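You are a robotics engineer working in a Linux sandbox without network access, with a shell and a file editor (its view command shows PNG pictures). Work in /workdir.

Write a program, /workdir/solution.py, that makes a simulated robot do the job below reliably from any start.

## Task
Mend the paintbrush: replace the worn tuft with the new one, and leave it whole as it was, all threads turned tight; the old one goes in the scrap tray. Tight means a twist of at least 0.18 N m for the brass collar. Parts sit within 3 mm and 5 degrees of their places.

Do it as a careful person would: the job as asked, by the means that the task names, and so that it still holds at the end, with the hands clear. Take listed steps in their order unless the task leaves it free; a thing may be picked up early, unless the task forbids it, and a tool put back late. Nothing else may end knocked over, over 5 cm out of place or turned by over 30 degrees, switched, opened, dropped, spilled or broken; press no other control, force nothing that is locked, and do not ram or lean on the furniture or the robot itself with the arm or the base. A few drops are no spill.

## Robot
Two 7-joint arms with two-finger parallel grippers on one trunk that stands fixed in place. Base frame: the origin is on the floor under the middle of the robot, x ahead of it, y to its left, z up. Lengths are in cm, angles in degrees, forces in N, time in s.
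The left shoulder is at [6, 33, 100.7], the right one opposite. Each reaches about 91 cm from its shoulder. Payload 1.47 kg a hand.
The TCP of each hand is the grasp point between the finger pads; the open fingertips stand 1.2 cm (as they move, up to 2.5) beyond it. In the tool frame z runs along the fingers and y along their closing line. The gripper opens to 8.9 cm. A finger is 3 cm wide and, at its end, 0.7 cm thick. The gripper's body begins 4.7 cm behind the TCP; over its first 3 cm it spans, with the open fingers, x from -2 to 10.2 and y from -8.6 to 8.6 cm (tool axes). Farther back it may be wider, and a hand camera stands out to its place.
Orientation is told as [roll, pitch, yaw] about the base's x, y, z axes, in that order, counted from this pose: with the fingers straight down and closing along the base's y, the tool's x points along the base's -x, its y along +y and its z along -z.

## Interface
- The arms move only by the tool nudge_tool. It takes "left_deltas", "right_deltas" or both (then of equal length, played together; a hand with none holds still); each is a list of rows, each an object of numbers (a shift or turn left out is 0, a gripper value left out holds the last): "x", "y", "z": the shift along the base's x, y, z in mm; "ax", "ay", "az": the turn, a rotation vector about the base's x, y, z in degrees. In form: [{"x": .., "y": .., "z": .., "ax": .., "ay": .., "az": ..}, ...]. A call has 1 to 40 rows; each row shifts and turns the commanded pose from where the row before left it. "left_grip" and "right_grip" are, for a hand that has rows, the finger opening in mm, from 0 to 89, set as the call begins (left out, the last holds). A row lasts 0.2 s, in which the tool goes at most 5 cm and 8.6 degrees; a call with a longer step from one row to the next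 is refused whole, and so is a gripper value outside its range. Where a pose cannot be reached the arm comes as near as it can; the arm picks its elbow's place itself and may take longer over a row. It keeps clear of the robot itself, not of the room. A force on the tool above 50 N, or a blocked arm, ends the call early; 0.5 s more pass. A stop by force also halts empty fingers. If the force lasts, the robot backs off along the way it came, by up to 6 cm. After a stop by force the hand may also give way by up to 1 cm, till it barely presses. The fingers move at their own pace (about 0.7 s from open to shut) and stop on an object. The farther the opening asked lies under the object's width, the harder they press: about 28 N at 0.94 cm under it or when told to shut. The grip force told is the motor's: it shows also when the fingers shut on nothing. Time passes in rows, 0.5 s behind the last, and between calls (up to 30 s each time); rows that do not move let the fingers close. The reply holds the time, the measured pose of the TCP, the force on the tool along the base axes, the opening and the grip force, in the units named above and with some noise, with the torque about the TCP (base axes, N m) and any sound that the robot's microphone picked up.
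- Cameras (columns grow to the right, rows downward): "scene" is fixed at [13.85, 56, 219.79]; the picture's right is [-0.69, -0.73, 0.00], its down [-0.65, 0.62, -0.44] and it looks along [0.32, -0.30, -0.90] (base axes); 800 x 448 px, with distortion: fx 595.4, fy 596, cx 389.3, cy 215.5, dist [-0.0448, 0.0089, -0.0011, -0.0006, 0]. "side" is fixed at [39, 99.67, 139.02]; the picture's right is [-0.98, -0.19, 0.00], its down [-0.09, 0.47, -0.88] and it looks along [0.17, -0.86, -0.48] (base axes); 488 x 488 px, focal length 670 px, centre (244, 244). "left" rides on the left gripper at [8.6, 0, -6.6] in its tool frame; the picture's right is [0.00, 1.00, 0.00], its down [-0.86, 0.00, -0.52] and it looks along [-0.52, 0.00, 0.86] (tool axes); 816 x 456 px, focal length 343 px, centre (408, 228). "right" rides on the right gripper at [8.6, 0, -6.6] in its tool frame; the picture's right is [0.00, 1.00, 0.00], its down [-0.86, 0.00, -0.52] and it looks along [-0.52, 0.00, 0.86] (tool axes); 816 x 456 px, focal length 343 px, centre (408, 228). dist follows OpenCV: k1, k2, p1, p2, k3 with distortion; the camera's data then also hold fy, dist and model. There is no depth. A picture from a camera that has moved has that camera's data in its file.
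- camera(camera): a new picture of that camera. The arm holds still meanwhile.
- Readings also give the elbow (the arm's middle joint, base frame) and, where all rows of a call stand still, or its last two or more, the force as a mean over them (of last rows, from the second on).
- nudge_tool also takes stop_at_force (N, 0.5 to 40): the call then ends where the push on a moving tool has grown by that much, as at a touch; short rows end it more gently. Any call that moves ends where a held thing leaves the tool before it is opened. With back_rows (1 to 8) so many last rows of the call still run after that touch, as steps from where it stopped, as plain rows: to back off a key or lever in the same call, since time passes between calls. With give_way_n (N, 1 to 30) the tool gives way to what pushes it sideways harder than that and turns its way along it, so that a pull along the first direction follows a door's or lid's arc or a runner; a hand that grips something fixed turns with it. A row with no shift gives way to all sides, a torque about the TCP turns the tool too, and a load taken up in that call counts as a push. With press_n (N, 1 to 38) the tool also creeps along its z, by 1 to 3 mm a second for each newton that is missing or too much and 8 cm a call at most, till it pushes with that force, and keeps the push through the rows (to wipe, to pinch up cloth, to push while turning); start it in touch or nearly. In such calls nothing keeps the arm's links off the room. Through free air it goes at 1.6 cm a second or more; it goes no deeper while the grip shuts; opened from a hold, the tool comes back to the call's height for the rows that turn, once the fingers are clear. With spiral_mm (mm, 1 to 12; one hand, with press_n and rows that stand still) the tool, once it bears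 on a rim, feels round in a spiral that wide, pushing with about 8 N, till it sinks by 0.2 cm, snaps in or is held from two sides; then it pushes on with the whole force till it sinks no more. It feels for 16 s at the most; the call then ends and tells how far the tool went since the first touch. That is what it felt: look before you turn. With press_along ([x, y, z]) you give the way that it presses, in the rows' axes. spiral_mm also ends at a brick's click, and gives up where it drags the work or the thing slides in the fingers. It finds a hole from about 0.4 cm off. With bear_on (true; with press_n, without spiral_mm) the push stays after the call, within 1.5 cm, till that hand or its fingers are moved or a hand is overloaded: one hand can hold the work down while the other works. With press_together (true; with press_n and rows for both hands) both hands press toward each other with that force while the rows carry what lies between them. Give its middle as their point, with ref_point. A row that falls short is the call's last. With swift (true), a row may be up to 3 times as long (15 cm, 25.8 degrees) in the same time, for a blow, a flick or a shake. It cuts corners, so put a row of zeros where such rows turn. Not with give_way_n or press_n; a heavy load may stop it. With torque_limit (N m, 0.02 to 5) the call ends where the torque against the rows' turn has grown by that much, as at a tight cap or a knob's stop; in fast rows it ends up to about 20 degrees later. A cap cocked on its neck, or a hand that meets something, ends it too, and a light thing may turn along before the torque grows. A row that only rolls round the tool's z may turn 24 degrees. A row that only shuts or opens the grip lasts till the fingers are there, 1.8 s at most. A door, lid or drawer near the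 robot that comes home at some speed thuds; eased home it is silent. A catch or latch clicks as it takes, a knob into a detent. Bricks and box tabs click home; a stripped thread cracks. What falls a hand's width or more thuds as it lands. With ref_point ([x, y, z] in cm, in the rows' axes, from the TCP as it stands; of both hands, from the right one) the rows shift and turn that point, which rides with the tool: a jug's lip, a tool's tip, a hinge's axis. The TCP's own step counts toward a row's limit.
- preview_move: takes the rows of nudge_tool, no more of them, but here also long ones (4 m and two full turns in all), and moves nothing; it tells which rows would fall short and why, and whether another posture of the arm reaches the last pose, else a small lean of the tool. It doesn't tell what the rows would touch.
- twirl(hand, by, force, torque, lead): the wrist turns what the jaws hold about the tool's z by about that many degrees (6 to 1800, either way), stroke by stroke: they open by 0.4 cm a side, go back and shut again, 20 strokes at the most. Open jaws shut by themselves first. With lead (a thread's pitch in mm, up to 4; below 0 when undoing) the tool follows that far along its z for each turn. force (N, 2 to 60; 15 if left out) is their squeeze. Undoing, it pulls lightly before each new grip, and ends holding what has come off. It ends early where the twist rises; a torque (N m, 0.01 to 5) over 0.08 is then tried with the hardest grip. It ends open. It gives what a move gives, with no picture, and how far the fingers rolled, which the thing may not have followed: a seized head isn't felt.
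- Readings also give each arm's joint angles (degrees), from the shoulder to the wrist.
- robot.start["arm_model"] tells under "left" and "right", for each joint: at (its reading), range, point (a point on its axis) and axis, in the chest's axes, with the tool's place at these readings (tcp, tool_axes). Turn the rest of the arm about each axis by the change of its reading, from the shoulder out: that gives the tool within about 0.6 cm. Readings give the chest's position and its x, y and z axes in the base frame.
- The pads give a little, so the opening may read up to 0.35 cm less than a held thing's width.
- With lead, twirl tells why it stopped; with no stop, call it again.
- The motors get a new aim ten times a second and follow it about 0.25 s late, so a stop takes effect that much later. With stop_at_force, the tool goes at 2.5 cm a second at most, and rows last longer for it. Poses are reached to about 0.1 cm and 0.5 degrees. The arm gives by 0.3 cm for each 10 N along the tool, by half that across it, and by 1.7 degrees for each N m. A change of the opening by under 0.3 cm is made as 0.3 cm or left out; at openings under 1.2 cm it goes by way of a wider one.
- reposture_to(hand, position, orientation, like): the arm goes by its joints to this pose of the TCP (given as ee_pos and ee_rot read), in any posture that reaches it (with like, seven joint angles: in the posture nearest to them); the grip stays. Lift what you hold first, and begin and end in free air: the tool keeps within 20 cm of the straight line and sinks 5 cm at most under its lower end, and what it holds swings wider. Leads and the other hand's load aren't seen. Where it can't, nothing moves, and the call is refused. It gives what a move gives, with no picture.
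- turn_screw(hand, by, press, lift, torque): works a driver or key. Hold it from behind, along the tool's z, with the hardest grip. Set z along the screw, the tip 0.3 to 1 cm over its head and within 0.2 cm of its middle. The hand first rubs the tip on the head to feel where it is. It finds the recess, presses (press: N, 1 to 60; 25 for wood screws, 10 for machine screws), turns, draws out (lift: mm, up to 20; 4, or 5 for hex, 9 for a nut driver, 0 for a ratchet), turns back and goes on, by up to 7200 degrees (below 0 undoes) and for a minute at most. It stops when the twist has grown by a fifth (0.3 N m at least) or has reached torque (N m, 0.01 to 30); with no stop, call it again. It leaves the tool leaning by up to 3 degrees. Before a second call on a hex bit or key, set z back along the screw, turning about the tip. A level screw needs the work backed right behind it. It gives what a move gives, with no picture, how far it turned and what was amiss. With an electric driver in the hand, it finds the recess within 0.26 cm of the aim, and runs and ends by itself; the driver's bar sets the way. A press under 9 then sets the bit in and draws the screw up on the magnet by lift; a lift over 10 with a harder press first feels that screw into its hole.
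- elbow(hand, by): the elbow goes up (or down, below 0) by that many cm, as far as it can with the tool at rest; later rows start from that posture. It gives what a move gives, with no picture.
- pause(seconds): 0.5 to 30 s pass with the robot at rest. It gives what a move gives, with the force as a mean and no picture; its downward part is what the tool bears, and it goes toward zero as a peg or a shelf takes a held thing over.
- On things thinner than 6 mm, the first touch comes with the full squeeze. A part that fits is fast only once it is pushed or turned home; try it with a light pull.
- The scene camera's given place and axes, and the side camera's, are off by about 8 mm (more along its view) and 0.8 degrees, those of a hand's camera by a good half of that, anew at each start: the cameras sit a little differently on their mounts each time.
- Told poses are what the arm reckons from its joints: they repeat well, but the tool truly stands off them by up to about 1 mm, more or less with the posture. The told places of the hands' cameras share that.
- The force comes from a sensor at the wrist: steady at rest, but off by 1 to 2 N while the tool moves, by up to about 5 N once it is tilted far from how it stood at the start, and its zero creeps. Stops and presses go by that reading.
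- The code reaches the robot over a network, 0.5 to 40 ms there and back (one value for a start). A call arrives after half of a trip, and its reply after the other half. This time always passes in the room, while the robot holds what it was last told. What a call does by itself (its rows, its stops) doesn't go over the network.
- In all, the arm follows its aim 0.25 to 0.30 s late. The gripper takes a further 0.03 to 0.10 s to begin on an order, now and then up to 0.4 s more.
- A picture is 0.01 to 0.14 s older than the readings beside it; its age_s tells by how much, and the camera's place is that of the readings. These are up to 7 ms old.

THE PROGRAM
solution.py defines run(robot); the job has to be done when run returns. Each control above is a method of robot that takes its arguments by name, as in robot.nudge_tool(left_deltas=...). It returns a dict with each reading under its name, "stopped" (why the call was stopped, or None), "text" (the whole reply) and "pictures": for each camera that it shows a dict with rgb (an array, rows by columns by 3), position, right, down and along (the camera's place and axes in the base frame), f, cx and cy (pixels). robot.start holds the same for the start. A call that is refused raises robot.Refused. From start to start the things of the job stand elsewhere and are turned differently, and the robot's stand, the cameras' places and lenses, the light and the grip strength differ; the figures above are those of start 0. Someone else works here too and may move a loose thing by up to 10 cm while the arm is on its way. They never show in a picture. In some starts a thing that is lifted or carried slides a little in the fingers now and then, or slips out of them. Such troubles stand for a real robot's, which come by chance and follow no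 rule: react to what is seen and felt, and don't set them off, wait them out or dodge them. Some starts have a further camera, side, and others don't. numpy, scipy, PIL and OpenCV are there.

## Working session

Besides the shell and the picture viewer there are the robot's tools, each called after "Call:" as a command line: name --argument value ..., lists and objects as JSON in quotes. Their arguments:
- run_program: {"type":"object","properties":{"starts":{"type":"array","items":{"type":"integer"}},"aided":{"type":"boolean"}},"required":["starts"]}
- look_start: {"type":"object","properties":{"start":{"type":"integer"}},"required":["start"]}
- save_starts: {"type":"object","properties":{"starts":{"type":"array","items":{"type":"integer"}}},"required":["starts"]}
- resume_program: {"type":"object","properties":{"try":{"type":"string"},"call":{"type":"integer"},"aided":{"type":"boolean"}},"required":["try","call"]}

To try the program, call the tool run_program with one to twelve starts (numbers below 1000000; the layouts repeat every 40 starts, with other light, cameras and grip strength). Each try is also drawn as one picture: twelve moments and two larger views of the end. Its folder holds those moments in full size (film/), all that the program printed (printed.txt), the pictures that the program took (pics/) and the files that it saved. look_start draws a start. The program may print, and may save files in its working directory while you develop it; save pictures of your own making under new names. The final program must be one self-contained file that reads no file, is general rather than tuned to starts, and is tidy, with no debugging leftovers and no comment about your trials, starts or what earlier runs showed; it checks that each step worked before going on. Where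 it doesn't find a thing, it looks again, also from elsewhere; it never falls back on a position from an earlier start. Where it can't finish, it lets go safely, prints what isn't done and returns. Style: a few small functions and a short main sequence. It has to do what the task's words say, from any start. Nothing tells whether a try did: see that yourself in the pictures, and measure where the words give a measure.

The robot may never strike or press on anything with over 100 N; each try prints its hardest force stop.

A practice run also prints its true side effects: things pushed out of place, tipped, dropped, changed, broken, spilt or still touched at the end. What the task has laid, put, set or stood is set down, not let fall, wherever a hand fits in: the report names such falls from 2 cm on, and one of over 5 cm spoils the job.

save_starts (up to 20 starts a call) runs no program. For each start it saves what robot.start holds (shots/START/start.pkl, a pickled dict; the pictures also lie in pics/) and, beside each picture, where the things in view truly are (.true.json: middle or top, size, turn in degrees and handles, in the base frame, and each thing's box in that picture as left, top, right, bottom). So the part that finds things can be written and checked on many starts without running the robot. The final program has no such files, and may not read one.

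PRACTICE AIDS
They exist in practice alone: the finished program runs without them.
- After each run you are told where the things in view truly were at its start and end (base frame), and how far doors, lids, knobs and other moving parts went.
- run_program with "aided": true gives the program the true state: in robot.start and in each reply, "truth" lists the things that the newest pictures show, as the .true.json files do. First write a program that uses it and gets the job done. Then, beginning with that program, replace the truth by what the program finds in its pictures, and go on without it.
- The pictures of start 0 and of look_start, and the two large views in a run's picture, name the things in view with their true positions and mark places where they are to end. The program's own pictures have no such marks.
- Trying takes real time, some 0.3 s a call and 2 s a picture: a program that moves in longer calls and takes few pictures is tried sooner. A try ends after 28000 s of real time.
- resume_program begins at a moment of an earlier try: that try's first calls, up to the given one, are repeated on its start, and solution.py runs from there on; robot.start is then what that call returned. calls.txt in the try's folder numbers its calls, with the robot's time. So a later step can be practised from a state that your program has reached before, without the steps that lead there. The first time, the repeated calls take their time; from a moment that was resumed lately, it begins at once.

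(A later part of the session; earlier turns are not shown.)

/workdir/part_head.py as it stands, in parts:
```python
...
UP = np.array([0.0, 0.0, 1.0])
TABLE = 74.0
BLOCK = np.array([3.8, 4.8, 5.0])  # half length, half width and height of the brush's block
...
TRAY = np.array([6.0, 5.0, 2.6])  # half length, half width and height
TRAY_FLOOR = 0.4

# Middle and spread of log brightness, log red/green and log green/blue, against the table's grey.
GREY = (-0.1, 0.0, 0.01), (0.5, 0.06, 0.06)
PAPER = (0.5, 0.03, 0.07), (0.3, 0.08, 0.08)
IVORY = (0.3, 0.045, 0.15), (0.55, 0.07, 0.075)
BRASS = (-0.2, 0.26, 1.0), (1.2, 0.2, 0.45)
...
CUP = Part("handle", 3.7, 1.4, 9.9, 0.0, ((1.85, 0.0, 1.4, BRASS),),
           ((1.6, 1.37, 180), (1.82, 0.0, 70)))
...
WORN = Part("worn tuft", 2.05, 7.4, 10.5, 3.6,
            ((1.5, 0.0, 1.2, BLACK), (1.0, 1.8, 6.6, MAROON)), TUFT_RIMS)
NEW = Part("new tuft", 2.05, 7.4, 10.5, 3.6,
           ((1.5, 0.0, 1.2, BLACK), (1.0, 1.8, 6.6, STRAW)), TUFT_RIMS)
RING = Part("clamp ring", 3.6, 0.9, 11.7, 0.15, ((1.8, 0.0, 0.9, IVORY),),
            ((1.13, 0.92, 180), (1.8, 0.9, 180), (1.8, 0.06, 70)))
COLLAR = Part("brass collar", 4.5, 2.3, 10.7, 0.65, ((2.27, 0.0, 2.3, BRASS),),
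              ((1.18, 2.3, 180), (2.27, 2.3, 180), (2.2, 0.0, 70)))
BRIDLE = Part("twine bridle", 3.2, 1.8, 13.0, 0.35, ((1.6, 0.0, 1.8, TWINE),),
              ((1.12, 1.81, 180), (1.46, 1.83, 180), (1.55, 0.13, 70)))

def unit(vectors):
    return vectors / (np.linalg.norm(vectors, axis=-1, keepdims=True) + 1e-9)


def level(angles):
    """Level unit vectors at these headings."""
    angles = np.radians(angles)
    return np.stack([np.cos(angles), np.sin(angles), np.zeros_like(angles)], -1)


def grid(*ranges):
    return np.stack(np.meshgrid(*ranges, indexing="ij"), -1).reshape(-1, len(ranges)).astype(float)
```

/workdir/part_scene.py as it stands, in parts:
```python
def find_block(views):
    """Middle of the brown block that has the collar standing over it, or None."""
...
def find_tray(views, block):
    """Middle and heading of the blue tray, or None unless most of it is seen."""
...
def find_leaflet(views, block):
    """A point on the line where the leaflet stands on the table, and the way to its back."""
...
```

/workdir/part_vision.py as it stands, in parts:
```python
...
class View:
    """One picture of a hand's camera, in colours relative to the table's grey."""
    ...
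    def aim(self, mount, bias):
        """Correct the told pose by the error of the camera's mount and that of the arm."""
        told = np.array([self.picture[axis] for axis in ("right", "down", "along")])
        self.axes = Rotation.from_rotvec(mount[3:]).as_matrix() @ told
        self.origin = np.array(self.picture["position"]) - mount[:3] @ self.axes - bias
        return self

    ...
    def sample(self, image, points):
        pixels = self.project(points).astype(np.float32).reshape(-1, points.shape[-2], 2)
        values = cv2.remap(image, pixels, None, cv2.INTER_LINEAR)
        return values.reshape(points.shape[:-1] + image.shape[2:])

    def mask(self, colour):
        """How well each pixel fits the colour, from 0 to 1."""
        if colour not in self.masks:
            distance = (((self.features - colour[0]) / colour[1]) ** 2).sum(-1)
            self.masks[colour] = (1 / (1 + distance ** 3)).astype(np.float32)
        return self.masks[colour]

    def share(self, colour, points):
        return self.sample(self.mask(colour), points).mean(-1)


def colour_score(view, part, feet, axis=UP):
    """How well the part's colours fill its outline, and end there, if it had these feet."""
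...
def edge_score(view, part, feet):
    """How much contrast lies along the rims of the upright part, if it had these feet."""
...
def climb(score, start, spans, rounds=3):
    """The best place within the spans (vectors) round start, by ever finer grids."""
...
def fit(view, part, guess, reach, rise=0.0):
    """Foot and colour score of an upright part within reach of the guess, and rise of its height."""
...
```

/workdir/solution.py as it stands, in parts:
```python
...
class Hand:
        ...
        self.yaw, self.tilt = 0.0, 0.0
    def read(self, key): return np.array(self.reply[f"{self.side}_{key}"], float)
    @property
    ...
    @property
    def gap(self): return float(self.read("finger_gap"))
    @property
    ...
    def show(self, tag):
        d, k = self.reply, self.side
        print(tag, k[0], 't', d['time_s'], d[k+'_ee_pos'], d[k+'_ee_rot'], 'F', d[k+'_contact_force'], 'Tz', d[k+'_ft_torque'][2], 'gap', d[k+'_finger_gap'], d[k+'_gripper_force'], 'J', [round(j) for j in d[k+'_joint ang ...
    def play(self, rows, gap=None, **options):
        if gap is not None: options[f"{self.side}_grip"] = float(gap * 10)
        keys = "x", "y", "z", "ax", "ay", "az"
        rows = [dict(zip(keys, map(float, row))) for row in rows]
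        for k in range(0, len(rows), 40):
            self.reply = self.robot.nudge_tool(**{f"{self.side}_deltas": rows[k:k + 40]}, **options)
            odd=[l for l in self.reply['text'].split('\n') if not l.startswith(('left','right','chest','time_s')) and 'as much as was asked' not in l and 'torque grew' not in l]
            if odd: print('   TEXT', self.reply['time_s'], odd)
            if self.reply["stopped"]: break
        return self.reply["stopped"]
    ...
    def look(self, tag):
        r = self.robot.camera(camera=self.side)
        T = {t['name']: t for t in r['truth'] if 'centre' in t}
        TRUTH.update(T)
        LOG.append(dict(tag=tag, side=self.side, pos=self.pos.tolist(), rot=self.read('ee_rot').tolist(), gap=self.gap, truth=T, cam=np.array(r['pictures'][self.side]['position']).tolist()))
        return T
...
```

```bash
cd /workdir && cat > part_hand.py <<'E'


# ---------------------------------------------------------------- moving

def attitude(yaw, tilt=0.0):
    """The tool's rotation: fingers down, leant by tilt about their closing line, turned by yaw."""
    return Rotation.from_euler("yz", [180 + tilt, yaw], degrees=True)


def tip_reach(gap):
    """How far the fingertips stand beyond the TCP at this opening."""
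    return np.sqrt(5.5 ** 2 - (gap / 2 - 0.9) ** 2) - 3.0


def hand_points(gap):
    """Points on the fingers, the gripper's body and the camera, in the tool frame."""
    finger = (0, tip_reach(gap)), (0.8, tip_reach(gap)), (0, 0), (1.5, 0), (3.2, -1.5), (4.2, -3), (4.2, -4.7)
    fingers = [(x, side * (gap / 2 + y), z) for side in (1, -1) for x in (-1.3, 1.3) for y, z in finger]
    body = grid([-3.8, 0, 3.8], np.linspace(-5.5, 5.5, 5), [-7, -12, -20])
    camera = grid([5.5, 8, 10.4], [-2.4, 0, 2.4], [-4.7, -9])
    return np.concatenate([fingers, body, camera])


def travel(place, tilt=0.0):
    """The TCP's position over a place at which the hand and its load pass over the brush."""
    below = -attitude(0, tilt).apply(hand_points(2.0))[:, 2].min()
    return np.array([place[0], place[1], TABLE + 19.2 + below])


class Hand:
    def __init__(self, robot, side):
        self.robot, self.side = robot, side
        self.sign = 1 if side == "left" else -1
        self.shoulder = np.array([6.0, 33.0 * self.sign, 100.7])
        self.reply = robot.start
        self.yaw, self.tilt = 0.0, 0.0
        self.mount, self.bias, self.grey = np.zeros(6), np.zeros(3), None
        self.calibrated = self.resting = False

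    def read(self, key):
        return np.array(self.reply[f"{self.side}_{key}"], float)

    @property
    def pos(self):
        return self.read("ee_pos") - self.bias

    @property
    def rot(self):
        return Rotation.from_euler("xyz", self.read("ee_rot"), degrees=True) * attitude(0)

    def yaws(self, place):
        """The yaws that the wrist can take over this place, from one of its stops to the other."""
        x, y = place[:2] - self.shoulder[:2]
        return np.degrees(np.arctan2(y, x)) + self.sign * np.arange(30, 331, 10)

    def angles(self):
        """Measured yaw, counted within the wrist's range, and tilt."""
        _, closing, along = self.rot.as_matrix().T
        yaw = np.degrees(np.arctan2(-closing[0], closing[1]))
        middle = self.yaws(self.pos).mean()
        tilt = np.degrees(np.arctan2(-along @ level(yaw), -along[2]))
        return np.array([(yaw - middle + 180) % 360 + middle - 180, tilt])

    def reaches(self, pos, yaw=0.0, tilt=0.0):
        along = attitude(yaw, tilt).apply(UP)
        flange = pos - 24.7 * along - self.shoulder
        axial = flange @ along
        return np.hypot(axial, np.linalg.norm(flange - axial * along) - 7.6) < 63.3

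    def within_reach(self, place):
        """The travel position nearest to the place that the upright hand reaches."""
        pos = travel(place)
        while not self.reaches(pos):
            pos[:2] += 0.5 * unit(self.shoulder[:2] - pos[:2])
        return pos

    def play(self, rows, gap=None, **options):
        """Run rows of shift (cm) and turn; returns why they were stopped, if they were."""
        if gap is not None:
            options[f"{self.side}_grip"] = float(10 * gap)
        rows = [dict(zip(("x", "y", "z", "ax", "ay", "az"), map(float, row)))
                for row in np.multiply(rows, [10, 10, 10, 1, 1, 1])]
        self.resting = False
        for first in range(0, len(rows), 40):
            self.reply = self.robot.nudge_tool(**{f"{self.side}_deltas": rows[first:first + 40]}, **options)
            if self.reply["stopped"]:
                break
        return self.reply["stopped"]

    def move(self, pos, yaw=None, tilt=None, pace=2.5, **options):
        """Go straight to a pose, pace cm a row; returns why the move was stopped, if it was."""
        self.yaw = self.yaw if yaw is None else yaw
        self.tilt = self.tilt if tilt is None else tilt
        start, shift = self.angles(), pos - self.pos
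        count = int(max(np.linalg.norm(shift) / pace, np.hypot(*(start - [self.yaw, self.tilt])) / 7.5)) + 1
        way = [self.rot] + [attitude(*step) for step in np.linspace(start, [self.yaw, self.tilt], count + 1)[1:]]
        rows = [[*shift / count, *(after * before.inv()).as_rotvec(degrees=True)]
                for before, after in zip(way, way[1:])]
        return self.play(rows, **options)

    def go(self, pos, yaw=None, tilt=None, within=0.06, **options):
        """Move through free air and correct until the hand is there."""
        for _ in range(3):
            stopped = self.move(pos, yaw, tilt, **options)
            if stopped:
                raise Setback(f"the {self.side} hand was {stopped}")
            error = np.linalg.norm(self.pos - pos)
            if error < within:
                return
        if error > 0.5:
            raise Setback(f"the {self.side} hand doesn't reach {np.round(pos, 1)}")

    def rise(self):
        """Go straight up to the travel height."""
        pos = travel(self.pos, self.tilt)
        if self.pos[2] < pos[2] - 0.5:
            self.move(pos, pace=1.5)

    def spin(self, angle, rise=0.0, pace=20, **options):
        """Roll the upright hand; returns why it was stopped, if it was."""
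        count = int(abs(angle) / pace) + 1
        stopped = self.play([[0, 0, rise / count, 0, 0, angle / count]] * count, **options)
        self.yaw = self.angles()[0]
        return stopped

    def wait(self, rows=3, gap=None):
        self.play([[0] * 6] * rows, gap)

    def holds(self, part):
        return abs(self.read("finger_gap") - part.width) < 0.35 and self.read("gripper_force") > 8

    def grip(self, part):
        self.wait(1, part.width - 1.0)
        if not self.holds(part):
            raise Setback(f"the {part.name} is not between the fingers")

    def release(self, part):
        self.wait(1, part.width + 1.6)

    def look(self):
        view = View(self.robot.camera(camera=self.side)["pictures"][self.side], self.grey)
        self.grey = view.grey
        return view.aim(self.mount, self.bias)

    def unfold(self):
        """Take a posture from which the whole workplace is reached without a flip of the arm."""
        self.yaw, self.tilt = 20.0 * self.sign, 0.0
        self.reply = self.robot.reposture_to(
            hand=self.side, position=[50.0, 24.0 * self.sign, 104.0], orientation=[0.0, 0.0, self.yaw],
            like=[35, 15, -10, 95, 5, 70, -140])

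    def rest(self):
        if not self.resting:
            self.rise()
            self.move(np.array([50.0, 50.0 * self.sign, 103.0]), 60.0 * self.sign, 0.0, pace=4.0)
            self.resting = True
E
cat > part_bench.py <<'E'


# ---------------------------------------------------------------- the workplace

Pose = namedtuple("Pose", "foot axis")
Grasp = namedtuple("Grasp", "hand tilt yaw")


class Bench:
    """The two hands, and what has been seen of the workplace."""

    def __init__(self, robot):
        self.hands = Hand(robot, "left"), Hand(robot, "right")
        self.main = self.block = self.tray = self.leaflet = None
        self.views = []  # pictures of the untouched workplace
        self.poses = {}  # where each part was last seen
        self.taken = []  # parking spots that turned out to be taken

    def use(self, hand):
        """Make room for this hand, and calibrate its camera the first time."""
        for other in self.hands:
            if other is not hand:
                other.rest()
        hand.rise()
        if not hand.calibrated:
            self.calibrate(hand)
        return hand

    def calibrate(self, hand):
        views = []
        for turn, back in ((0, 4), (7, 8), (14, 3), (21, 6), (3, 9), (10, 4), (17, 8), (25, 4)):
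            yaw = hand.yaws(self.block)[turn]
            pos = hand.within_reach(self.block - back * level(yaw))
            hand.go(pos, hand.yaws(pos)[turn], 0.0, within=0.5, gap=8.9)
            views.append(hand.look())
            found = len(views) >= 4 and calibrate(views, self.block)
            if found:
                break
        else:
            raise Failure("the screws of the block are not seen")
        hand.mount, block = found
        if hand is self.main:
            self.block = block
        hand.bias, hand.calibrated = block - self.block, True
        self.views += [view.aim(hand.mount, hand.bias) for view in views]

    def sweep(self, near):
        """Fresh pictures of the workplace from ever other places, those round `near` first."""
        places = self.block + grid([-9, 3], [-18, 0, 18], [0])
        places = sorted(places, key=lambda place: np.linalg.norm(place - near))
        for place in [near, *places]:
            hand = self.main
            if np.linalg.norm(hand.within_reach(place) - travel(place)) > 8:
                hand = min(self.hands, key=lambda each: np.linalg.norm(each.shoulder - place))
            pos = self.use(hand).within_reach(place)
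            for turn in (0, 12):
                hand.go(pos, hand.yaws(pos)[turn], 0.0, within=0.5, gap=8.9)
                yield hand.look()

    def seat(self, part):
        return self.block + part.seat * UP

    def on_brush(self, foot):
        return np.linalg.norm((foot - self.block)[:2]) < 1.5 and foot[2] > TABLE + 8

    def in_tray(self, places, margin=0.0):
        middle, heading = self.tray
        local = (places - middle) @ level(np.array([heading, heading + 90])).T
        return (np.abs(local) < TRAY[:2] - margin).all(-1)

    def floor(self, places):
        """These places, each at the height of what lies under it: table, tray or block."""
        on_block = (np.abs(places - self.block)[..., :2] < BLOCK[:2]).all(-1)
        height = TABLE + np.maximum(on_block * BLOCK[2], self.in_tray(places) * TRAY_FLOOR)
        return places * (1 - UP) + height[..., None] * UP

    def clearance(self, points, part, brush=True):
        """Distance of each point from the nearest thing other than this part."""
        middle, heading = self.tray
        rim = [spot for spot in grid(np.linspace(-1, 1, 7), np.linspace(-1, 1, 7)) if max(abs(spot)) == 1]
        posts = [(middle + (spot * TRAY[:2]) @ level(np.array([heading, heading + 90])), 0.5, TRAY[2]) for spot in rim]
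        posts += [(self.block + spot, 2.3, BLOCK[2]) for spot in grid([-1.9, 1.9], [-2.9, 0, 2.9], [0])]
        posts += [(self.block, 2.3, 18.0)] * brush
        for other, (foot, axis) in self.poses.items():
            if other is not part and not self.on_brush(foot):
                radius = other.bodies[0][0]
                posts += [(end, radius, end[2] - TABLE + radius * (1 - abs(axis[2])))
                          for end in np.linspace(foot, foot + other.height * axis, 3)]
        places, radii, heights = map(np.array, zip(*posts))
        beside = np.linalg.norm(points[..., None, :2] - places[:, :2], axis=-1) - radii
        above = points[..., None, 2] - TABLE - heights
        foot, back = self.leaflet
        before_leaflet = (foot - points) @ (0.88 * back - 0.47 * UP)
        return np.minimum(np.maximum(beside, above).min(-1), before_leaflet)


def survey(bench):
    """Find the block, the leaflet, the tray and the new tuft."""
    for hand in sorted(bench.hands, key=lambda each: -each.sign * each.pos[1]):
        hand.unfold()
    bench.block = find_block([hand.look() for hand in bench.hands])
    for hand, other in bench.hands, bench.hands[::-1]:
        for x in 44.0, 54.0:
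            if bench.block is None:
                other.rest()
                hand.go(np.array([x, 6.0 * hand.sign, 104.0]), 5.0 * hand.sign, within=0.5, gap=8.9)
                bench.block = find_block([hand.look()])
    if bench.block is None:
        raise Failure("the brush is not found")
    bench.main = min(bench.hands, key=lambda hand: np.linalg.norm(hand.shoulder - bench.block))
    bench.use(bench.main)
    bench.leaflet = find_leaflet(bench.views, bench.block)
    bench.poses = {part: Pose(bench.seat(part), UP) for part in (WORN, RING, COLLAR, BRIDLE)}
    bench.tray = find_tray(bench.views, bench.block) or search_tray(bench, bench.block)
    bench.poses[NEW] = spot_part(bench, NEW, bench.views) or search(bench, NEW, bench.block)


def search_tray(bench, near):
    for view in bench.sweep(near):
        tray = find_tray([view], bench.block)
        if tray:
            return tray
    raise Failure("the scrap tray is not found")


def spot_part(bench, part, views):
    """Pose of a part that lies about, or None if these pictures don't show it clearly."""
    places = bench.floor(bench.block + grid(np.arange(-22, 20, 0.4), np.arange(-36, 32, 0.4), [0]))
    foot, back = bench.leaflet
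    places = places[(foot - places) @ back > 1]
    scores = np.max([colour_score(view, part, places) for view in views], axis=0)
    return Pose(places[scores.argmax()], UP) if scores.max() > 0.45 else None


def seen_at(view, part, guess, reach):
    """Foot of the upright part if the picture shows it within reach of the guess, else None."""
    foot, colour = fit(view, part, guess, reach)
    sharp = edge_score(view, part, foot[None])[0]
    return foot if colour > 0.12 and sharp > 0.45 and colour + sharp > 0.75 else None


def seated(bench, part):
    """Foot of the part if it is seen upright at its place on the brush, else None."""
    hand = bench.use(bench.main)
    for turn in 0, 8:
        hand.go(travel(bench.block), hand.yaws(bench.block)[turn], 0.0, within=0.5, gap=7.0)
        foot = seen_at(hand.look(), part, bench.seat(part), 0.6)
        if foot is not None and np.linalg.norm(foot - bench.seat(part)) < 0.4:
            return foot
    return None


def search(bench, part, near):
    """Look for a part on the brush, and then all over the workplace."""
    if bench.on_brush(near) and seated(bench, part) is not None:
        return Pose(bench.seat(part), UP)
    for view in bench.sweep(near):
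        pose = spot_part(bench, part, [view])
        if pose:
            return pose
    raise Failure(f"the {part.name} is not found")


# ---------------------------------------------------------------- handling

def tcp_for(part, foot, yaw, tilt):
    """Where the TCP is when it grips the upright part."""
    return foot + (part.tips + 1.0) * UP - (tip_reach(part.width) - 1.0) * attitude(yaw, tilt).apply(UP)


def best_yaw(bench, hand, part, foot, tilt):
    """(merit, yaw) of the roomiest grip on the part at this foot; the merit is low if none fits."""
    options = [(-99.0, 0.0)]
    for turn, yaw in enumerate(hand.yaws(foot)):
        tcp = tcp_for(part, foot, yaw, tilt)
        if hand.reaches(tcp, yaw, tilt) and hand.reaches(travel(tcp, tilt), yaw, tilt):
            points = tcp + attitude(yaw, tilt).apply(hand_points(part.width + 2.0))
            room = bench.clearance(points, part, brush=not bench.on_brush(foot)).min()
            options.append((min(room, 2.0) - 0.02 * turn - 10 * (room < 0.2), yaw))
    return max(options)


def choose_grasp(bench, part, goal):
    """The hand, tilt and yaw that best take the part to the goal, or None."""
    options = []
    for hand in bench.hands:
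        for tilt in 0, -12, 12, -24, 24:
            merit, yaw = best_yaw(bench, hand, part, bench.poses[part].foot, tilt)
            merit = min(merit, best_yaw(bench, hand, part, goal, tilt)[0])
            options.append((merit - 0.04 * abs(tilt) - 0.5 * (hand is not bench.main), Grasp(hand, tilt, yaw)))
    merit, grasp = max(options, key=lambda option: option[0])
    return grasp if merit > -5 else None


def parking(bench, part, view=None):
    """A bare spot of the table with room round it, near the brush."""
    spots = bench.block + grid(np.arange(-16, 5), np.arange(-20, 21), [0])
    spots = spots[[bench.main.reaches(travel(spot)) for spot in spots] & ~bench.in_tray(spots)]
    disc = np.concatenate([radius * level(np.arange(0, 360, 30)) for radius in (1, 2.5, 4)])
    bare = np.max([old.sample(old.mask(GREY), spots[:, None] + disc) for old in bench.views], axis=0)
    merit = (np.minimum(bench.clearance(spots, part), 6.5) - 0.05 * np.linalg.norm(spots - bench.block, axis=1)
             - 20 * (bare < 0.5).mean(-1))
    for taken in bench.taken:
        merit -= 10 * (np.linalg.norm(spots - taken, axis=1) < 8)
    spot = spots[merit.argmax()]
    if view and view.share(GREY, spot + disc[:24]) < 0.7:
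        bench.taken.append(spot)
        return parking(bench, part)
    return spot


def scrap_tray(bench, part, view=None):
    """The middle of the tray's floor."""
    if view:
        bench.tray = find_tray([view], bench.block) or bench.tray
    return bench.tray[0] + TRAY_FLOOR * UP


def pick(bench, part, grasp):
    """Look at the part from above and from close by, then grip it."""
    hand, foot = bench.use(grasp.hand), bench.poses[part].foot
    hand.go(travel(tcp_for(part, foot, grasp.yaw, grasp.tilt), grasp.tilt), grasp.yaw, grasp.tilt,
            within=0.5, gap=part.width + 2.0)
    for hover in [] if bench.on_brush(foot) else [part.height - part.tips + 1.2], [0.0]:
        for height in hover:
            foot = seen_at(hand.look(), part, foot, 1.2)
            if foot is None:
                raise Setback(f"the {part.name} is not where it was")
            bench.poses[part] = Pose(foot, UP)
            tcp = tcp_for(part, foot, grasp.yaw, grasp.tilt) + height * UP
            hand.go(np.array([*tcp[:2], hand.pos[2]]))
            hand.go(tcp, stop_at_force=6)
    hand.grip(part)


def lift(hand, part):
    hand.rise()
    if not hand.holds(part):
        raise Setback(f"the {part.name} slipped out")


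def carry(bench, hand, part, foot):
    """Bring the held part over this foot; returns the TCP's position for setting it down."""
    merit, yaw = best_yaw(bench, hand, part, foot, hand.tilt)
    if merit < -5:
        raise Setback(f"there is no room to set the {part.name} down")
    tcp = tcp_for(part, foot, yaw, hand.tilt)
    hand.go(travel(tcp, hand.tilt), yaw)
    return tcp


def lower(hand, part, tcp):
    """Go down until the part touches; returns how far over this TCP position that was."""
    hand.move(np.array([*hand.pos[:2], tcp[2] - 0.5]), pace=0.45, stop_at_force=3)
    if not hand.holds(part):
        raise Setback(f"the {part.name} slipped out")
    return hand.pos[2] - tcp[2]


def put_down(bench, hand, part, place):
    """Set the held part down where place(bench, part, view) says, and check that it stands there."""
    foot = place(bench, part)
    for _ in range(TRIES):
        tcp = carry(bench, hand, part, foot)
        aimed, foot = foot, place(bench, part, hand.look())
        if np.linalg.norm(foot - aimed) < 1.5:
            break
    if lower(hand, part, tcp) > 1.5:
        raise Setback(f"something is in the way of the {part.name}")
    hand.release(part)
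    hand.rise()
    bench.poses[part] = Pose(aimed, UP)
    if seen_at(hand.look(), part, aimed, 1.2) is None:
        raise Setback(f"the {part.name} doesn't stand where it was put")


def slide_of(hand, part):
    """How far the held part has slid down between the fingers."""
    foot = hand.pos - tcp_for(part, np.zeros(3), hand.yaw, hand.tilt)
    view = hand.look()
    spans = [0.7 * UP, 0.15 * level(hand.yaw + 90), 0.1 * level(hand.yaw)]
    seen, _ = climb(lambda feet: edge_score(view, part, feet), foot - 0.4 * UP, spans, 2)
    return foot[2] - seen[2]


def put_on(bench, hand, part, foot):
    """Lower the held part on to the brush, feeling round for the way in where it lands on a rim."""
    tcp = carry(bench, hand, part, foot)
    tcp[2] += slide_of(hand, part)
    for offset in FEELING:
        hand.go(np.array([*(tcp + offset)[:2], hand.pos[2]]), within=0.04)
        if lower(hand, part, tcp) < 0.45:
            break
        hand.move(hand.pos + 0.4 * UP)
    else:
        raise Setback(f"the {part.name} doesn't go on")
    hand.release(part)
    hand.rise()
    bench.poses[part] = Pose(foot, UP)


def recover(bench, part):
    """After a setback: park the part if it is still held, clear the hands and find it anew."""
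    for hand in bench.hands:
        if not hand.resting:
            if hand.holds(part):
                hand.rise()
                return put_down(bench, hand, part, parking)
            hand.wait(5, 7.0)
            hand.rise()
    bench.poses[part] = search(bench, part, bench.poses[part].foot)


def persist(bench, part, step, *arguments):
    """Do a step with a part; after a setback, find the part again and try anew."""
    for attempt in range(TRIES):
        try:
            if attempt:
                recover(bench, part)
            return step(bench, part, *arguments)
        except Setback as setback:
            print(f"Trying again: {setback}.")
    raise Failure(f"the {part.name} could not be handled")


def take(bench, part, goal):
    """Lift the part with a grip that also suits the goal, by way of a parking spot if need be."""
    grasp = choose_grasp(bench, part, goal)
    if grasp is None:
        relay = choose_grasp(bench, part, parking(bench, part))
        if relay is None:
            raise Failure(f"the {part.name} is out of reach")
        pick(bench, part, relay)
        lift(relay.hand, part)
        put_down(bench, relay.hand, part, parking)
        grasp = choose_grasp(bench, part, goal)
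        if grasp is None:
            raise Failure(f"the {part.name} cannot be brought to its place")
    pick(bench, part, grasp)
    lift(grasp.hand, part)
    return grasp.hand


# ---------------------------------------------------------------- the steps of the job

def remove(bench, part, place):
    """Take a loose part off the brush and set it down."""
    put_down(bench, take(bench, part, place(bench, part)), part, place)


def mount(bench, part, support):
    """Put a part on the brush, centred on the one that it goes on, and check that it sits."""
    if not bench.on_brush(bench.poses[part].foot):
        axis = seated(bench, support)
        if axis is None:
            raise Failure(f"the {support.name} is not in its place")
        foot = np.array([*axis[:2], bench.seat(part)[2] + THREAD * (part is COLLAR)])
        put_on(bench, take(bench, part, foot), part, foot)
    if seated(bench, part) is None:
        raise Setback(f"the {part.name} doesn't sit right")


def reach_round_collar(bench, height):
    """Bring the open hand round the collar; returns the TCP's position and the ends of a stroke."""
    hand = bench.main
    foot = seated(bench, COLLAR)
    if foot is None:
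        raise Setback("the brass collar is not on the brush")
    tcp = tcp_for(COLLAR, (foot + bench.seat(COLLAR)) / 2 + height * UP, 0.0, 0.0)
    hand.go(travel(tcp), gap=COLLAR.width + 2.0)
    hand.go(tcp, stop_at_force=6)
    return tcp, *sorted(hand.yaws(tcp)[[1, 19]])


def regrip(hand, tcp, yaw):
    hand.release(COLLAR)
    hand.spin(yaw - hand.yaw)
    hand.go(tcp, yaw)
    hand.grip(COLLAR)


def unscrew(bench, collar):
    """Undo the collar by half turns until it lifts off alone, and park it."""
    if not bench.on_brush(bench.poses[collar].foot):
        return
    hand = bench.main
    tcp, first, last = reach_round_collar(bench, 0.0)
    for stroke in range(20):
        regrip(hand, tcp + min(stroke * PITCH / 2, THREAD) * UP, first)
        hand.spin(last - first, PITCH / 2, pace=15)
        if stroke >= 7 and stroke % 2 and comes_off(bench, hand):
            lift(hand, collar)
            return put_down(bench, hand, collar, parking)
    hand.release(collar)
    raise Failure("the brass collar doesn't come off")


def comes_off(bench, hand):
    """Raise the gripped collar a little; unless the ring shows where it was, lower it again."""
    start = hand.pos
    if not hand.move(start + 2.5 * UP, pace=0.45, stop_at_force=7):
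        view = hand.look()
        near_side = bench.seat(RING) + 0.4 * UP + 1.75 * level(hand.yaw + 180 + np.arange(-45, 46, 5))
        if view.share(IVORY, near_side) > 0.3:
            return True
    hand.move(start, pace=0.45, stop_at_force=10)
    return False


def tighten(bench, collar):
    """Screw the collar down by half turns, and end with small steps up to a firm twist."""
    mount(bench, collar, RING)
    hand, turned = bench.main, 0.0
    tcp, last, first = reach_round_collar(bench, 0.0)
    for stroke in range(16):
        regrip(hand, tcp + max(THREAD - stroke * PITCH / 2, 0.0) * UP, first)
        stopped = hand.spin(last - first, -PITCH / 2, pace=15 if stroke < 4 else 5, torque_limit=0.12)
        turned += first - hand.yaw
        if stopped and twist_home(hand):
            break
    else:
        raise Failure("the brass collar doesn't get tight")
    hand.release(collar)
    hand.rise()


def twist_home(hand):
    """Turn on in small steps; tells whether the twist has come to the one wanted."""
    for _ in range(10):
        hand.play([[0, 0, 0, 0, 0, -2]] + [[0] * 6] * 3)
        if hand.read("ft_torque")[2] > TWIST:
            return True
    return False


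def run(robot):
    bench = Bench(robot)
    steps = [("take off the twine bridle", BRIDLE, remove, parking),
             ("unscrew the brass collar", COLLAR, unscrew),
             ("take off the clamp ring", RING, remove, parking),
             ("put the worn tuft in the scrap tray", WORN, remove, scrap_tray),
             ("set in the new tuft", NEW, mount, CUP),
             ("put back the clamp ring", RING, mount, NEW),
             ("screw on the brass collar", COLLAR, tighten),
             ("put back the twine bridle", BRIDLE, mount, COLLAR)]
    try:
        survey(bench)
        while steps:
            persist(bench, *steps[0][1:])
            steps.pop(0)
        print("The brush is mended.")
    except (Failure, Setback, robot.Refused) as failure:
        print(f"Stopped: {failure}. Not done: {'; '.join(step[0] for step in steps)}.")
    for hand in bench.hands:
        hand.rest()
E
python - <<'E'
s=open('/workdir/part_head.py').read()
s=s.replace("TRAY_FLOOR = 0.4\n","""TRAY_FLOOR = 0.4
PITCH = 0.15  # of the collar's thread
THREAD = 0.47  # how much higher the collar rests when it is undone
TWIST = 0.3  # N m, well over the 0.18 that counts as tight
TRIES = 5
""")
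s=s.replace("def unit(vectors):",'''class Setback(Exception):
    """A step went wrong and may be tried again."""


class Failure(Exception):
    """The job cannot be finished."""


def unit(vectors):''')
s+='''
# Sideways offsets at which a part is tried when it lands on a rim.
FEELING = np.concatenate([radius * level(np.arange(count) * 360 / count + 100 * radius)
                          for radius, count in ((0.0, 1), (0.09, 5), (0.18, 9), (0.28, 12))])
'''
open('/workdir/part_head.py','w').write(s)
E
cat > dev.py <<'E'


# ======== dev hook (never part of the final program)
import json as _json, traceback as _tb, functools as _ft, builtins as _b
_DBG = open('debug.txt', 'w'); _LOG = []; _T = {}; _STACK = []; _CLOCK = [0.0]
def _p(*a): _b.print('%6.1f' % _CLOCK[0], '  ' * len(_STACK), *a, file=_DBG, flush=True)
def print(*a): _b.print(*a); _p('PRINT', *a)
def _fmt(x):
    if isinstance(x, Part): return x.name
    if isinstance(x, Hand): return x.side
    if isinstance(x, (Bench, View)): return ''
    if isinstance(x, np.ndarray): return str(np.round(x, 2).tolist()) if x.size < 7 else 'arr'
    if isinstance(x, (tuple, list)): return '(' + ' '.join(map(_fmt, x)) + ')'
    if isinstance(x, (float, np.floating)): return '%.2f' % x
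    if callable(x): return x.__name__
    return str(x)[:70]
def _wrap(name, enter=True):
    f = globals()[name]
    @_ft.wraps(f)
    def g(*a, **k):
        if enter: _p('>', name, *map(_fmt, a))
        _STACK.append(name)
        try: r = f(*a, **k)
        finally: _STACK.pop()
        extra = ''
        if name == 'seen_at' or name == 'spot_part':
            t = _T.get(a[1].name.replace('handle', 'paintbrush handle'))
            if t: extra = 'true %s %s tilt %s' % (t['centre'][:2], t['foot_top_z'][0], t['tilt'])
        if name == 'fit': extra = 'edge %.2f' % edge_score(a[0], a[1], r[0][None])[0]
        if r is not None or not enter: _p('<', name, *([] if enter else map(_fmt, a)), '=', _fmt(r), extra)
        return r
    globals()[name] = g
for _n in _ENTER if '_ENTER' in globals() else 'survey search search_tray pick put_down put_on recover remove mount unscrew tighten stand_up'.split():
    if _n in globals(): _wrap(_n)
for _n in 'find_block calibrate find_tray find_leaflet spot_part seen_at fit choose_grasp lower slide_of comes_off twist_home'.split():
    if _n in globals(): _wrap(_n, False)
class _Spy:
    def __init__(self, robot): self.r = robot; self.start = robot.start; self.Refused = robot.Refused; self.last = robot.start
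    def __getattr__(self, name):
        def call(**k):
            if '_inject' in globals(): _inject(self, name, k)
            r = getattr(self.r, name)(**k)
            if 'time_s' in r: _CLOCK[0] = r['time_s']
            if name == 'camera':
                T = {t['name']: t for t in r.get('truth', []) if 'centre' in t}; _T.clear(); _T.update(T); s = k['camera']
                h = [x for x in _BENCH[0].hands if x.side == s][0]
                _LOG.append(dict(tag=' '.join(_STACK), side=s, truth=T, pos=h.pos.tolist(), rot=h.read('ee_rot').tolist(), gap=float(h.read('finger_gap')), mount=h.mount.tolist(), bias=h.bias.tolist(), t=_CLOCK[0]))
            elif name != 'preview_move':
                self.last = r
                s = 'left' if 'left_deltas' in k or k.get('hand') == 'left' else 'right'
                odd = [l for l in r['text'].split('\n') if not l.startswith(('left', 'right', 'chest', 'time_s', 'stops so far')) and 'as much as was asked' not in l and 'torque grew' not in l]
                if odd: _p('TEXT', [o[:200] for o in odd], r[s + '_ee_pos'], r[s + '_joint angles'])
                if _STACK[-1:] == ['twist_home'] or 'torque_limit' in k and r['stopped']: _p('twist', r[s + '_ft_torque'][2], r[s + '_finger_gap'], r[s + '_ee_rot'][2])
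            return r
        return call
_BENCH = []; _init = Bench.__init__
def _init2(self, robot): _init(self, robot); _BENCH[:] = [self]
Bench.__init__ = _init2
_run = run
def run(robot):
    try: _run(_Spy(robot))
    except Exception: _p(_tb.format_exc()); _b.print('CRASH', _tb.format_exc().strip().split('\n')[-1])
    finally: _json.dump(_LOG, open('log.json', 'w'))
E
cat > build.sh <<'E'
#!/bin/bash
# build.sh [dev [inject file]]
cat part_head.py part_vision.py part_scene.py part_hand.py part_bench.py > final.py
if [ "$1" = dev ]; then cat final.py dev.py $2 > solution.py; else cp final.py solution.py; fi
python -m py_compile solution.py && wc -l solution.py
E
chmod +x build.sh; ./build.sh dev
```

```text
922 solution.py
```

Call:
run_program --starts '[17]' --aided true

```text
start 17: the program ran to its end; ended at 459 s after 295 calls; force stops 0; side effects: none; picture: runs/015_start17/film.png
truly, at the start (base frame, cm): new tuft middle [57.6, -16.2, 77.7], turned 17.0 degrees; twine bridle middle [60.0, 6.0, 87.9], turned -90.0 degrees; brass collar middle [60.0, 6.0, 85.8], turned -90.0 degrees; worn tuft middle [60.0, 6.0, 88.2], turned -90.0 degrees; scrap tray top [56.4, 19.9, 74.4], turned -83.0 degrees; scrap tray middle [56.4, 19.9, 75.3], turned -83.0 degrees; paintbrush handle middle [60.0, 6.0, 79.9], turned -90.0 degrees
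truly, at the end (base frame, cm): new tuft middle [60.0, 6.0, 88.2], turned 31.0 degrees; twine bridle middle [60.0, 5.9, 87.9], turned -101.0 degrees; brass collar middle [60.0, 6.0, 85.8], turned 125.0 degrees; worn tuft middle [56.2, 20.6, 78.1], turned -77.0 degrees; scrap tray top [56.4, 19.9, 74.4], turned -83.0 degrees; madder red t-shirt middle [48.2, 55.4, 76.6], its own corners (two of the hem, then the upper outer ends) [[50.0, 54.6, 74.1], [46.6, 60.5, 74.1], [44.4, 64.1, 74.5], [54.8, 48.1, 74.1]], the middle of its top edge [48.2, 66.9, 74.1], 24% lying open; brush stock middle [51.1, -38.0, 75.1], turned -90.0 degrees; locking peg middle [64.1, -40.1, 76.5], turned -90.0 degrees; short cane middle [68.7, -44.2, 77.8], turned -90.0 degrees; short cane middle [68.7, -40.1, 77.8], turned -90.0 degrees; locking peg middle [64.1, -31.9, 76.5], turned -90.0 degrees; short cane middle [68.7, -36.0, 77.8], turned -90.0 degrees; short cane middle [68.7, -31.9, 77.8], turned -90.0 degrees; brush yoke middle [52.0, -73.0, 74.5], turned -87.0 degrees; short cane middle [68.7, -27.8, 77.8], turned -90.0 degrees; rake brush leaflet middle [84.4, -55.0, 87.3], turned -90.0 degrees
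The brush is mended.
```

```bash
cd /workdir && cut -c1-170 runs/015_start17/debug.txt | grep -v "< fit" | sed 's/   */ /g'; wc -l final.py
```

```text
 0.0 > survey 
 3.0 < find_block ( ) = [59.0, 6.0, 74.0] 
 16.2 < calibrate ( ) [59.0, 6.0, 74.0] = ([-0.06, -0.6, -0.12, 0.0, 0.0, 0.0] [59.95, 5.97, 74.0]) 
 16.2 < find_leaflet ( ) [59.95, 5.97, 74.0] = ([74.7, 6.23, 74.0] [1.0, 0.02, 0.0]) 
 16.2 < find_tray ( ) [59.95, 5.97, 74.0] = ([56.25, 20.58, 74.0] 97.13) 
 16.2 < spot_part new tuft ( ) = ([57.55, -16.03, 74.0] [0.0, 0.0, 1.0]) true [57.6, -16.2] 74.0 tilt 0
 16.2 > remove twine bridle parking
 16.2 < choose_grasp twine bridle [48.95, 5.97, 74.0] = (left 0 3.39) 
 16.2 > pick twine bridle (left 0 3.39)
 25.9 < seen_at twine bridle [59.95, 5.97, 87.0] 1.20 = [59.98, 6.0, 87.0] true [60.0, 6.0] 87.0 tilt 0
 33.7 > put_down left twine bridle parking
 46.1 < lower left twine bridle [48.95, 5.97, 76.81] = -0.04 
 50.3 < seen_at twine bridle [48.95, 5.97, 74.0] 1.20 = [48.98, 5.95, 74.0] true [49.0, 6.0] 74.0 tilt 0
 50.3 > unscrew brass collar
 52.0 < seen_at brass collar [59.95, 5.97, 84.7] 0.60 = [60.0, 5.94, 84.7] true [60.0, 6.0] 84.7 tilt 0
 136.9 < comes_off left = True 
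 138.4 > put_down left brass collar parking
 153.1 < lower left brass collar [59.95, -6.03, 76.98] = 0.02 
 157.2 < seen_at brass collar [59.95, -6.03, 74.0] 1.20 = [60.02, -5.99, 74.0] true [60.1, -6.0] 74.0 tilt 0
 157.2 > remove clamp ring parking
 157.2 < choose_grasp clamp ring [50.95, -3.03, 74.0] = (left 0 3.39) 
 157.2 > pick clamp ring (left 0 3.39)
 162.0 < seen_at clamp ring [59.95, 5.97, 85.7] 1.20 = [60.0, 6.01, 85.7] true [60.0, 6.1] 85.7 tilt 0
 171.5 > put_down left clamp ring parking
 183.7 < lower left clamp ring [50.95, -3.03, 76.58] = 0.10 
 187.9 < seen_at clamp ring [50.95, -3.03, 74.0] 1.20 = [50.83, -3.07, 74.0] true [50.8, -3.1] 74.0 tilt 0
 187.9 > remove worn tuft scrap_tray
 187.9 < choose_grasp worn tuft [56.25, 20.58, 74.4] = (left 0 3.39) 
 187.9 > pick worn tuft (left 0 3.39)
 190.4 < seen_at worn tuft [59.95, 5.97, 84.5] 1.20 = [59.93, 5.99, 84.5] true [59.9, 6.1] 84.5 tilt 0
 198.7 > put_down left worn tuft scrap_tray
 202.1 < find_tray () [59.95, 5.97, 74.0] = ([56.5, 19.93, 74.0] 97.13) 
 210.0 < lower left worn tuft [56.25, 20.58, 80.5] = -0.07 
 213.8 < seen_at worn tuft [56.25, 20.58, 74.4] 1.20 = [56.19, 20.51, 74.4] true [56.2, 20.6] 74.4 tilt 0
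 213.8 > mount new tuft handle
 215.9 < seen_at handle [59.95, 5.97, 83.9] 0.60 = [60.04, 5.97, 83.9] true [60.0, 6.0] 74.6 tilt 0
 215.9 < choose_grasp new tuft [60.04, 5.97, 84.5] = (left -12 -13.57) 
 215.9 > pick new tuft (left -12 -13.57)
 219.1 < seen_at new tuft [57.55, -16.03, 74.0] 1.20 = [57.57, -16.16, 74.0] true [57.6, -16.2] 74.0 tilt 0
 227.2 < seen_at new tuft [57.57, -16.16, 74.0] 1.20 = [57.61, -16.2, 74.0] true [57.6, -16.2] 74.0 tilt 0
 236.1 > put_on left new tuft [60.04, 5.97, 84.5]
 240.0 < slide_of left new tuft = -0.05 
 244.4 < lower left new tuft [59.73, 5.95, 90.51] = 0.04 
 248.5 < seen_at new tuft [59.95, 5.97, 84.5] 0.60 = [60.01, 5.94, 84.5] true [60.0, 6.0] 84.5 tilt 0
 248.5 > mount clamp ring new tuft
 250.2 < seen_at new tuft [59.95, 5.97, 84.5] 0.60 = [59.99, 5.99, 84.5] true [60.0, 6.0] 84.5 tilt 0
 250.2 < choose_grasp clamp ring [59.99, 5.99, 85.7] = (left 0 -8.72) 
 250.2 > pick clamp ring (left 0 -8.72)
 252.8 < seen_at clamp ring [50.95, -3.03, 74.0] 1.20 = [50.78, -3.1, 74.0] true [50.8, -3.1] 74.0 tilt 0
 264.2 < seen_at clamp ring [50.78, -3.1, 74.0] 1.20 = [50.88, -3.14, 74.0] true [50.8, -3.1] 74.0 tilt 0
 272.2 > put_on left clamp ring [59.99, 5.99, 85.7]
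 275.6 < slide_of left clamp ring = -0.02 
 282.4 < lower left clamp ring [59.99, 5.99, 88.26] = 0.05 
 286.4 < seen_at clamp ring [59.95, 5.97, 85.7] 0.60 = [59.99, 5.97, 85.7] true [60.0, 6.0] 85.7 tilt 0
 286.4 > tighten brass collar
 286.4 > mount brass collar clamp ring
 287.3 < seen_at clamp ring [59.95, 5.97, 85.7] 0.60 = [60.0, 5.98, 85.7] true [60.0, 6.0] 85.7 tilt 0
 287.3 < choose_grasp brass collar [60.0, 5.98, 85.17] = (left 0 54.11) 
 287.3 > pick brass collar (left 0 54.11)
 290.1 < seen_at brass collar [59.95, -6.03, 74.0] 1.20 = [60.01, -5.99, 74.0] true [60.1, -6.0] 74.0 tilt 0
 299.4 < seen_at brass collar [60.01, -5.99, 74.0] 1.20 = [60.05, -5.93, 74.0] true [60.1, -6.0] 74.0 tilt 0
 306.3 > put_on left brass collar [60.0, 5.98, 85.17]
 309.9 < slide_of left brass collar = -0.16 
 315.4 < lower left brass collar [60.0, 5.98, 87.99] = 0.12 
 319.6 < seen_at brass collar [59.95, 5.97, 84.7] 0.60 = [60.2, 5.89, 84.7] true [60.0, 6.0] 85.1 tilt 0
 320.5 < seen_at brass collar [59.95, 5.97, 84.7] 0.60 = [60.18, 5.93, 84.7] true [60.0, 6.0] 85.1 tilt 0
 402.4 twist -0.04 4.59 -170.7
 403.8 twist -0.01 4.59 -172.4
 405.2 twist 0.03 4.59 -174.7
 406.6 twist 0.21 4.59 -176.3
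 407.9 twist 0.24 4.59 -178.0
 409.3 twist 0.16 4.56 179.7
 410.6 twist 0.06 4.56 177.5
 412.0 twist 0.07 4.52 175.7
 413.4 twist 0.21 4.49 173.9
 414.7 twist 0.29 4.49 172.0
 416.1 twist 0.33 4.49 170.1
 416.1 < twist_home left = True 
 418.8 > mount twine bridle brass collar
 424.4 < seen_at brass collar [59.95, 5.97, 84.7] 0.60 = [59.99, 5.95, 84.7] true [60.0, 6.0] 84.7 tilt 0
 424.4 < choose_grasp twine bridle [59.99, 5.95, 87.0] = (left 0 7.81) 
 424.4 > pick twine bridle (left 0 7.81)
 426.9 < seen_at twine bridle [48.95, 5.97, 74.0] 1.20 = [48.99, 5.94, 74.0] true [49.0, 6.0] 74.0 tilt 0
 435.6 < seen_at twine bridle [48.99, 5.94, 74.0] 1.20 = [49.07, 5.93, 74.0] true [49.0, 6.0] 74.0 tilt 0
 444.1 > put_on left twine bridle [59.99, 5.95, 87.0]
 445.7 < slide_of left twine bridle = -0.02 
 451.8 < lower left twine bridle [59.99, 5.95, 89.79] = -0.01 
 455.6 < seen_at twine bridle [59.95, 5.97, 87.0] 0.60 = [60.06, 5.85, 87.0] true [60.0, 5.9] 87.0 tilt 0
 455.6 PRINT The brush is mended.
859 final.py
```

View /workdir/runs/015_start17/film.png

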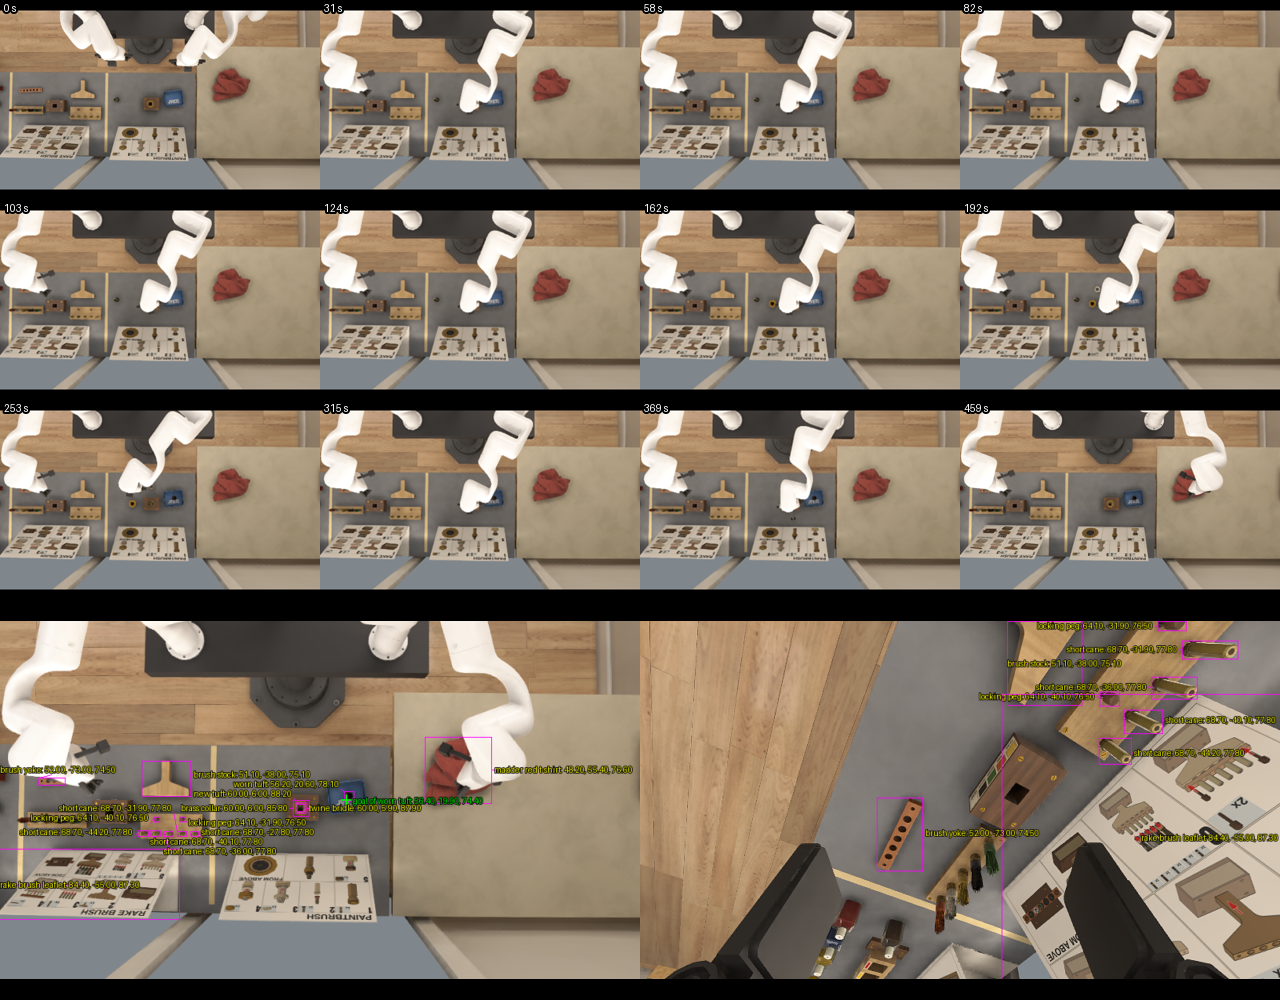

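```bash
cd /workdir && python - <<'E'
s=open('part_bench.py').read()
a=s.index('def tighten('); b=s.index('def run(robot)')
s=s[:a]+'''def tighten(bench, collar):
    """Screw the collar down by half turns, and end with small steps up to a firm twist."""
    mount(bench, collar, RING)
    hand, snug = bench.main, False
    tcp, last, first = reach_round_collar(bench, 0.0)
    for stroke in range(20):
        regrip(hand, tcp + max(THREAD - stroke * PITCH / 2, 0.0) * UP, first)
        if snug and twist_home(hand):
            break
        snug = hand.spin(last - hand.yaw, -PITCH / 2, pace=15 if stroke < 4 else 5, torque_limit=0.12)
    else:
        raise Failure("the brass collar doesn't get tight")
    hand.release(collar)
    hand.rise()


def twist_home(hand):
    """Turn on in small steps; tells whether the twist has come to the one wanted."""
    for _ in range(25):
        hand.spin(-2.0)
        hand.wait()
        if hand.read("ft_torque")[2] > TWIST:
            return True
    return False


'''+s[b:]
open('part_bench.py','w').write(s)
E
cat > brief.py <<'E'
import sys,glob,re,numpy as np
for run in sorted(sum([glob.glob(f'runs/{a}*') for a in sys.argv[1:]],[])):
    L=open(run+'/debug.txt').read().split('\n'); out=[]; err=[]; low=[]; tw=[]; sl=[]
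    for i,l in enumerate(L):
        s=re.sub(' +',' ',l).strip()
        if 'PRINT' in l and 'mended' not in l or 'TEXT' in l or 'Error' in l or '= None' in l or '= False' in l: out.append(s[:190])
        m=re.search(r'seen_at.*= \[(.*?), (.*?), (.*?)\] true \[(.*?), (.*?)\] (\S+)',l)
        if m:
            v=list(map(float,m.groups()))
            if abs(v[2]-v[5])<.2: err.append(np.hypot(v[0]-v[3],v[1]-v[4]))
        if '< lower' in l: low.append(s.split()[-1])
        if '< slide_of' in l: sl.append(s.split()[-1])
        if ' twist ' in l: tw.append(s.split()[2])
    gr=[re.search(r'= \((\w)\w+ (\S+)',l).group(1,2) for l in L if 'choose_grasp' in l and 'None' not in l]
    print(run[5:],'end',L[-2][:40].strip(),'| err %.2f'%max(err+[0]),'| low',' '.join(low),'| slide',' '.join(sl),'| tw',len(tw),tw[-1:],'|',' '.join(a+b for a,b in gr))
    for o in out[:14]: print('     ',o)
E
./build.sh dev
```

```text
922 solution.py
```

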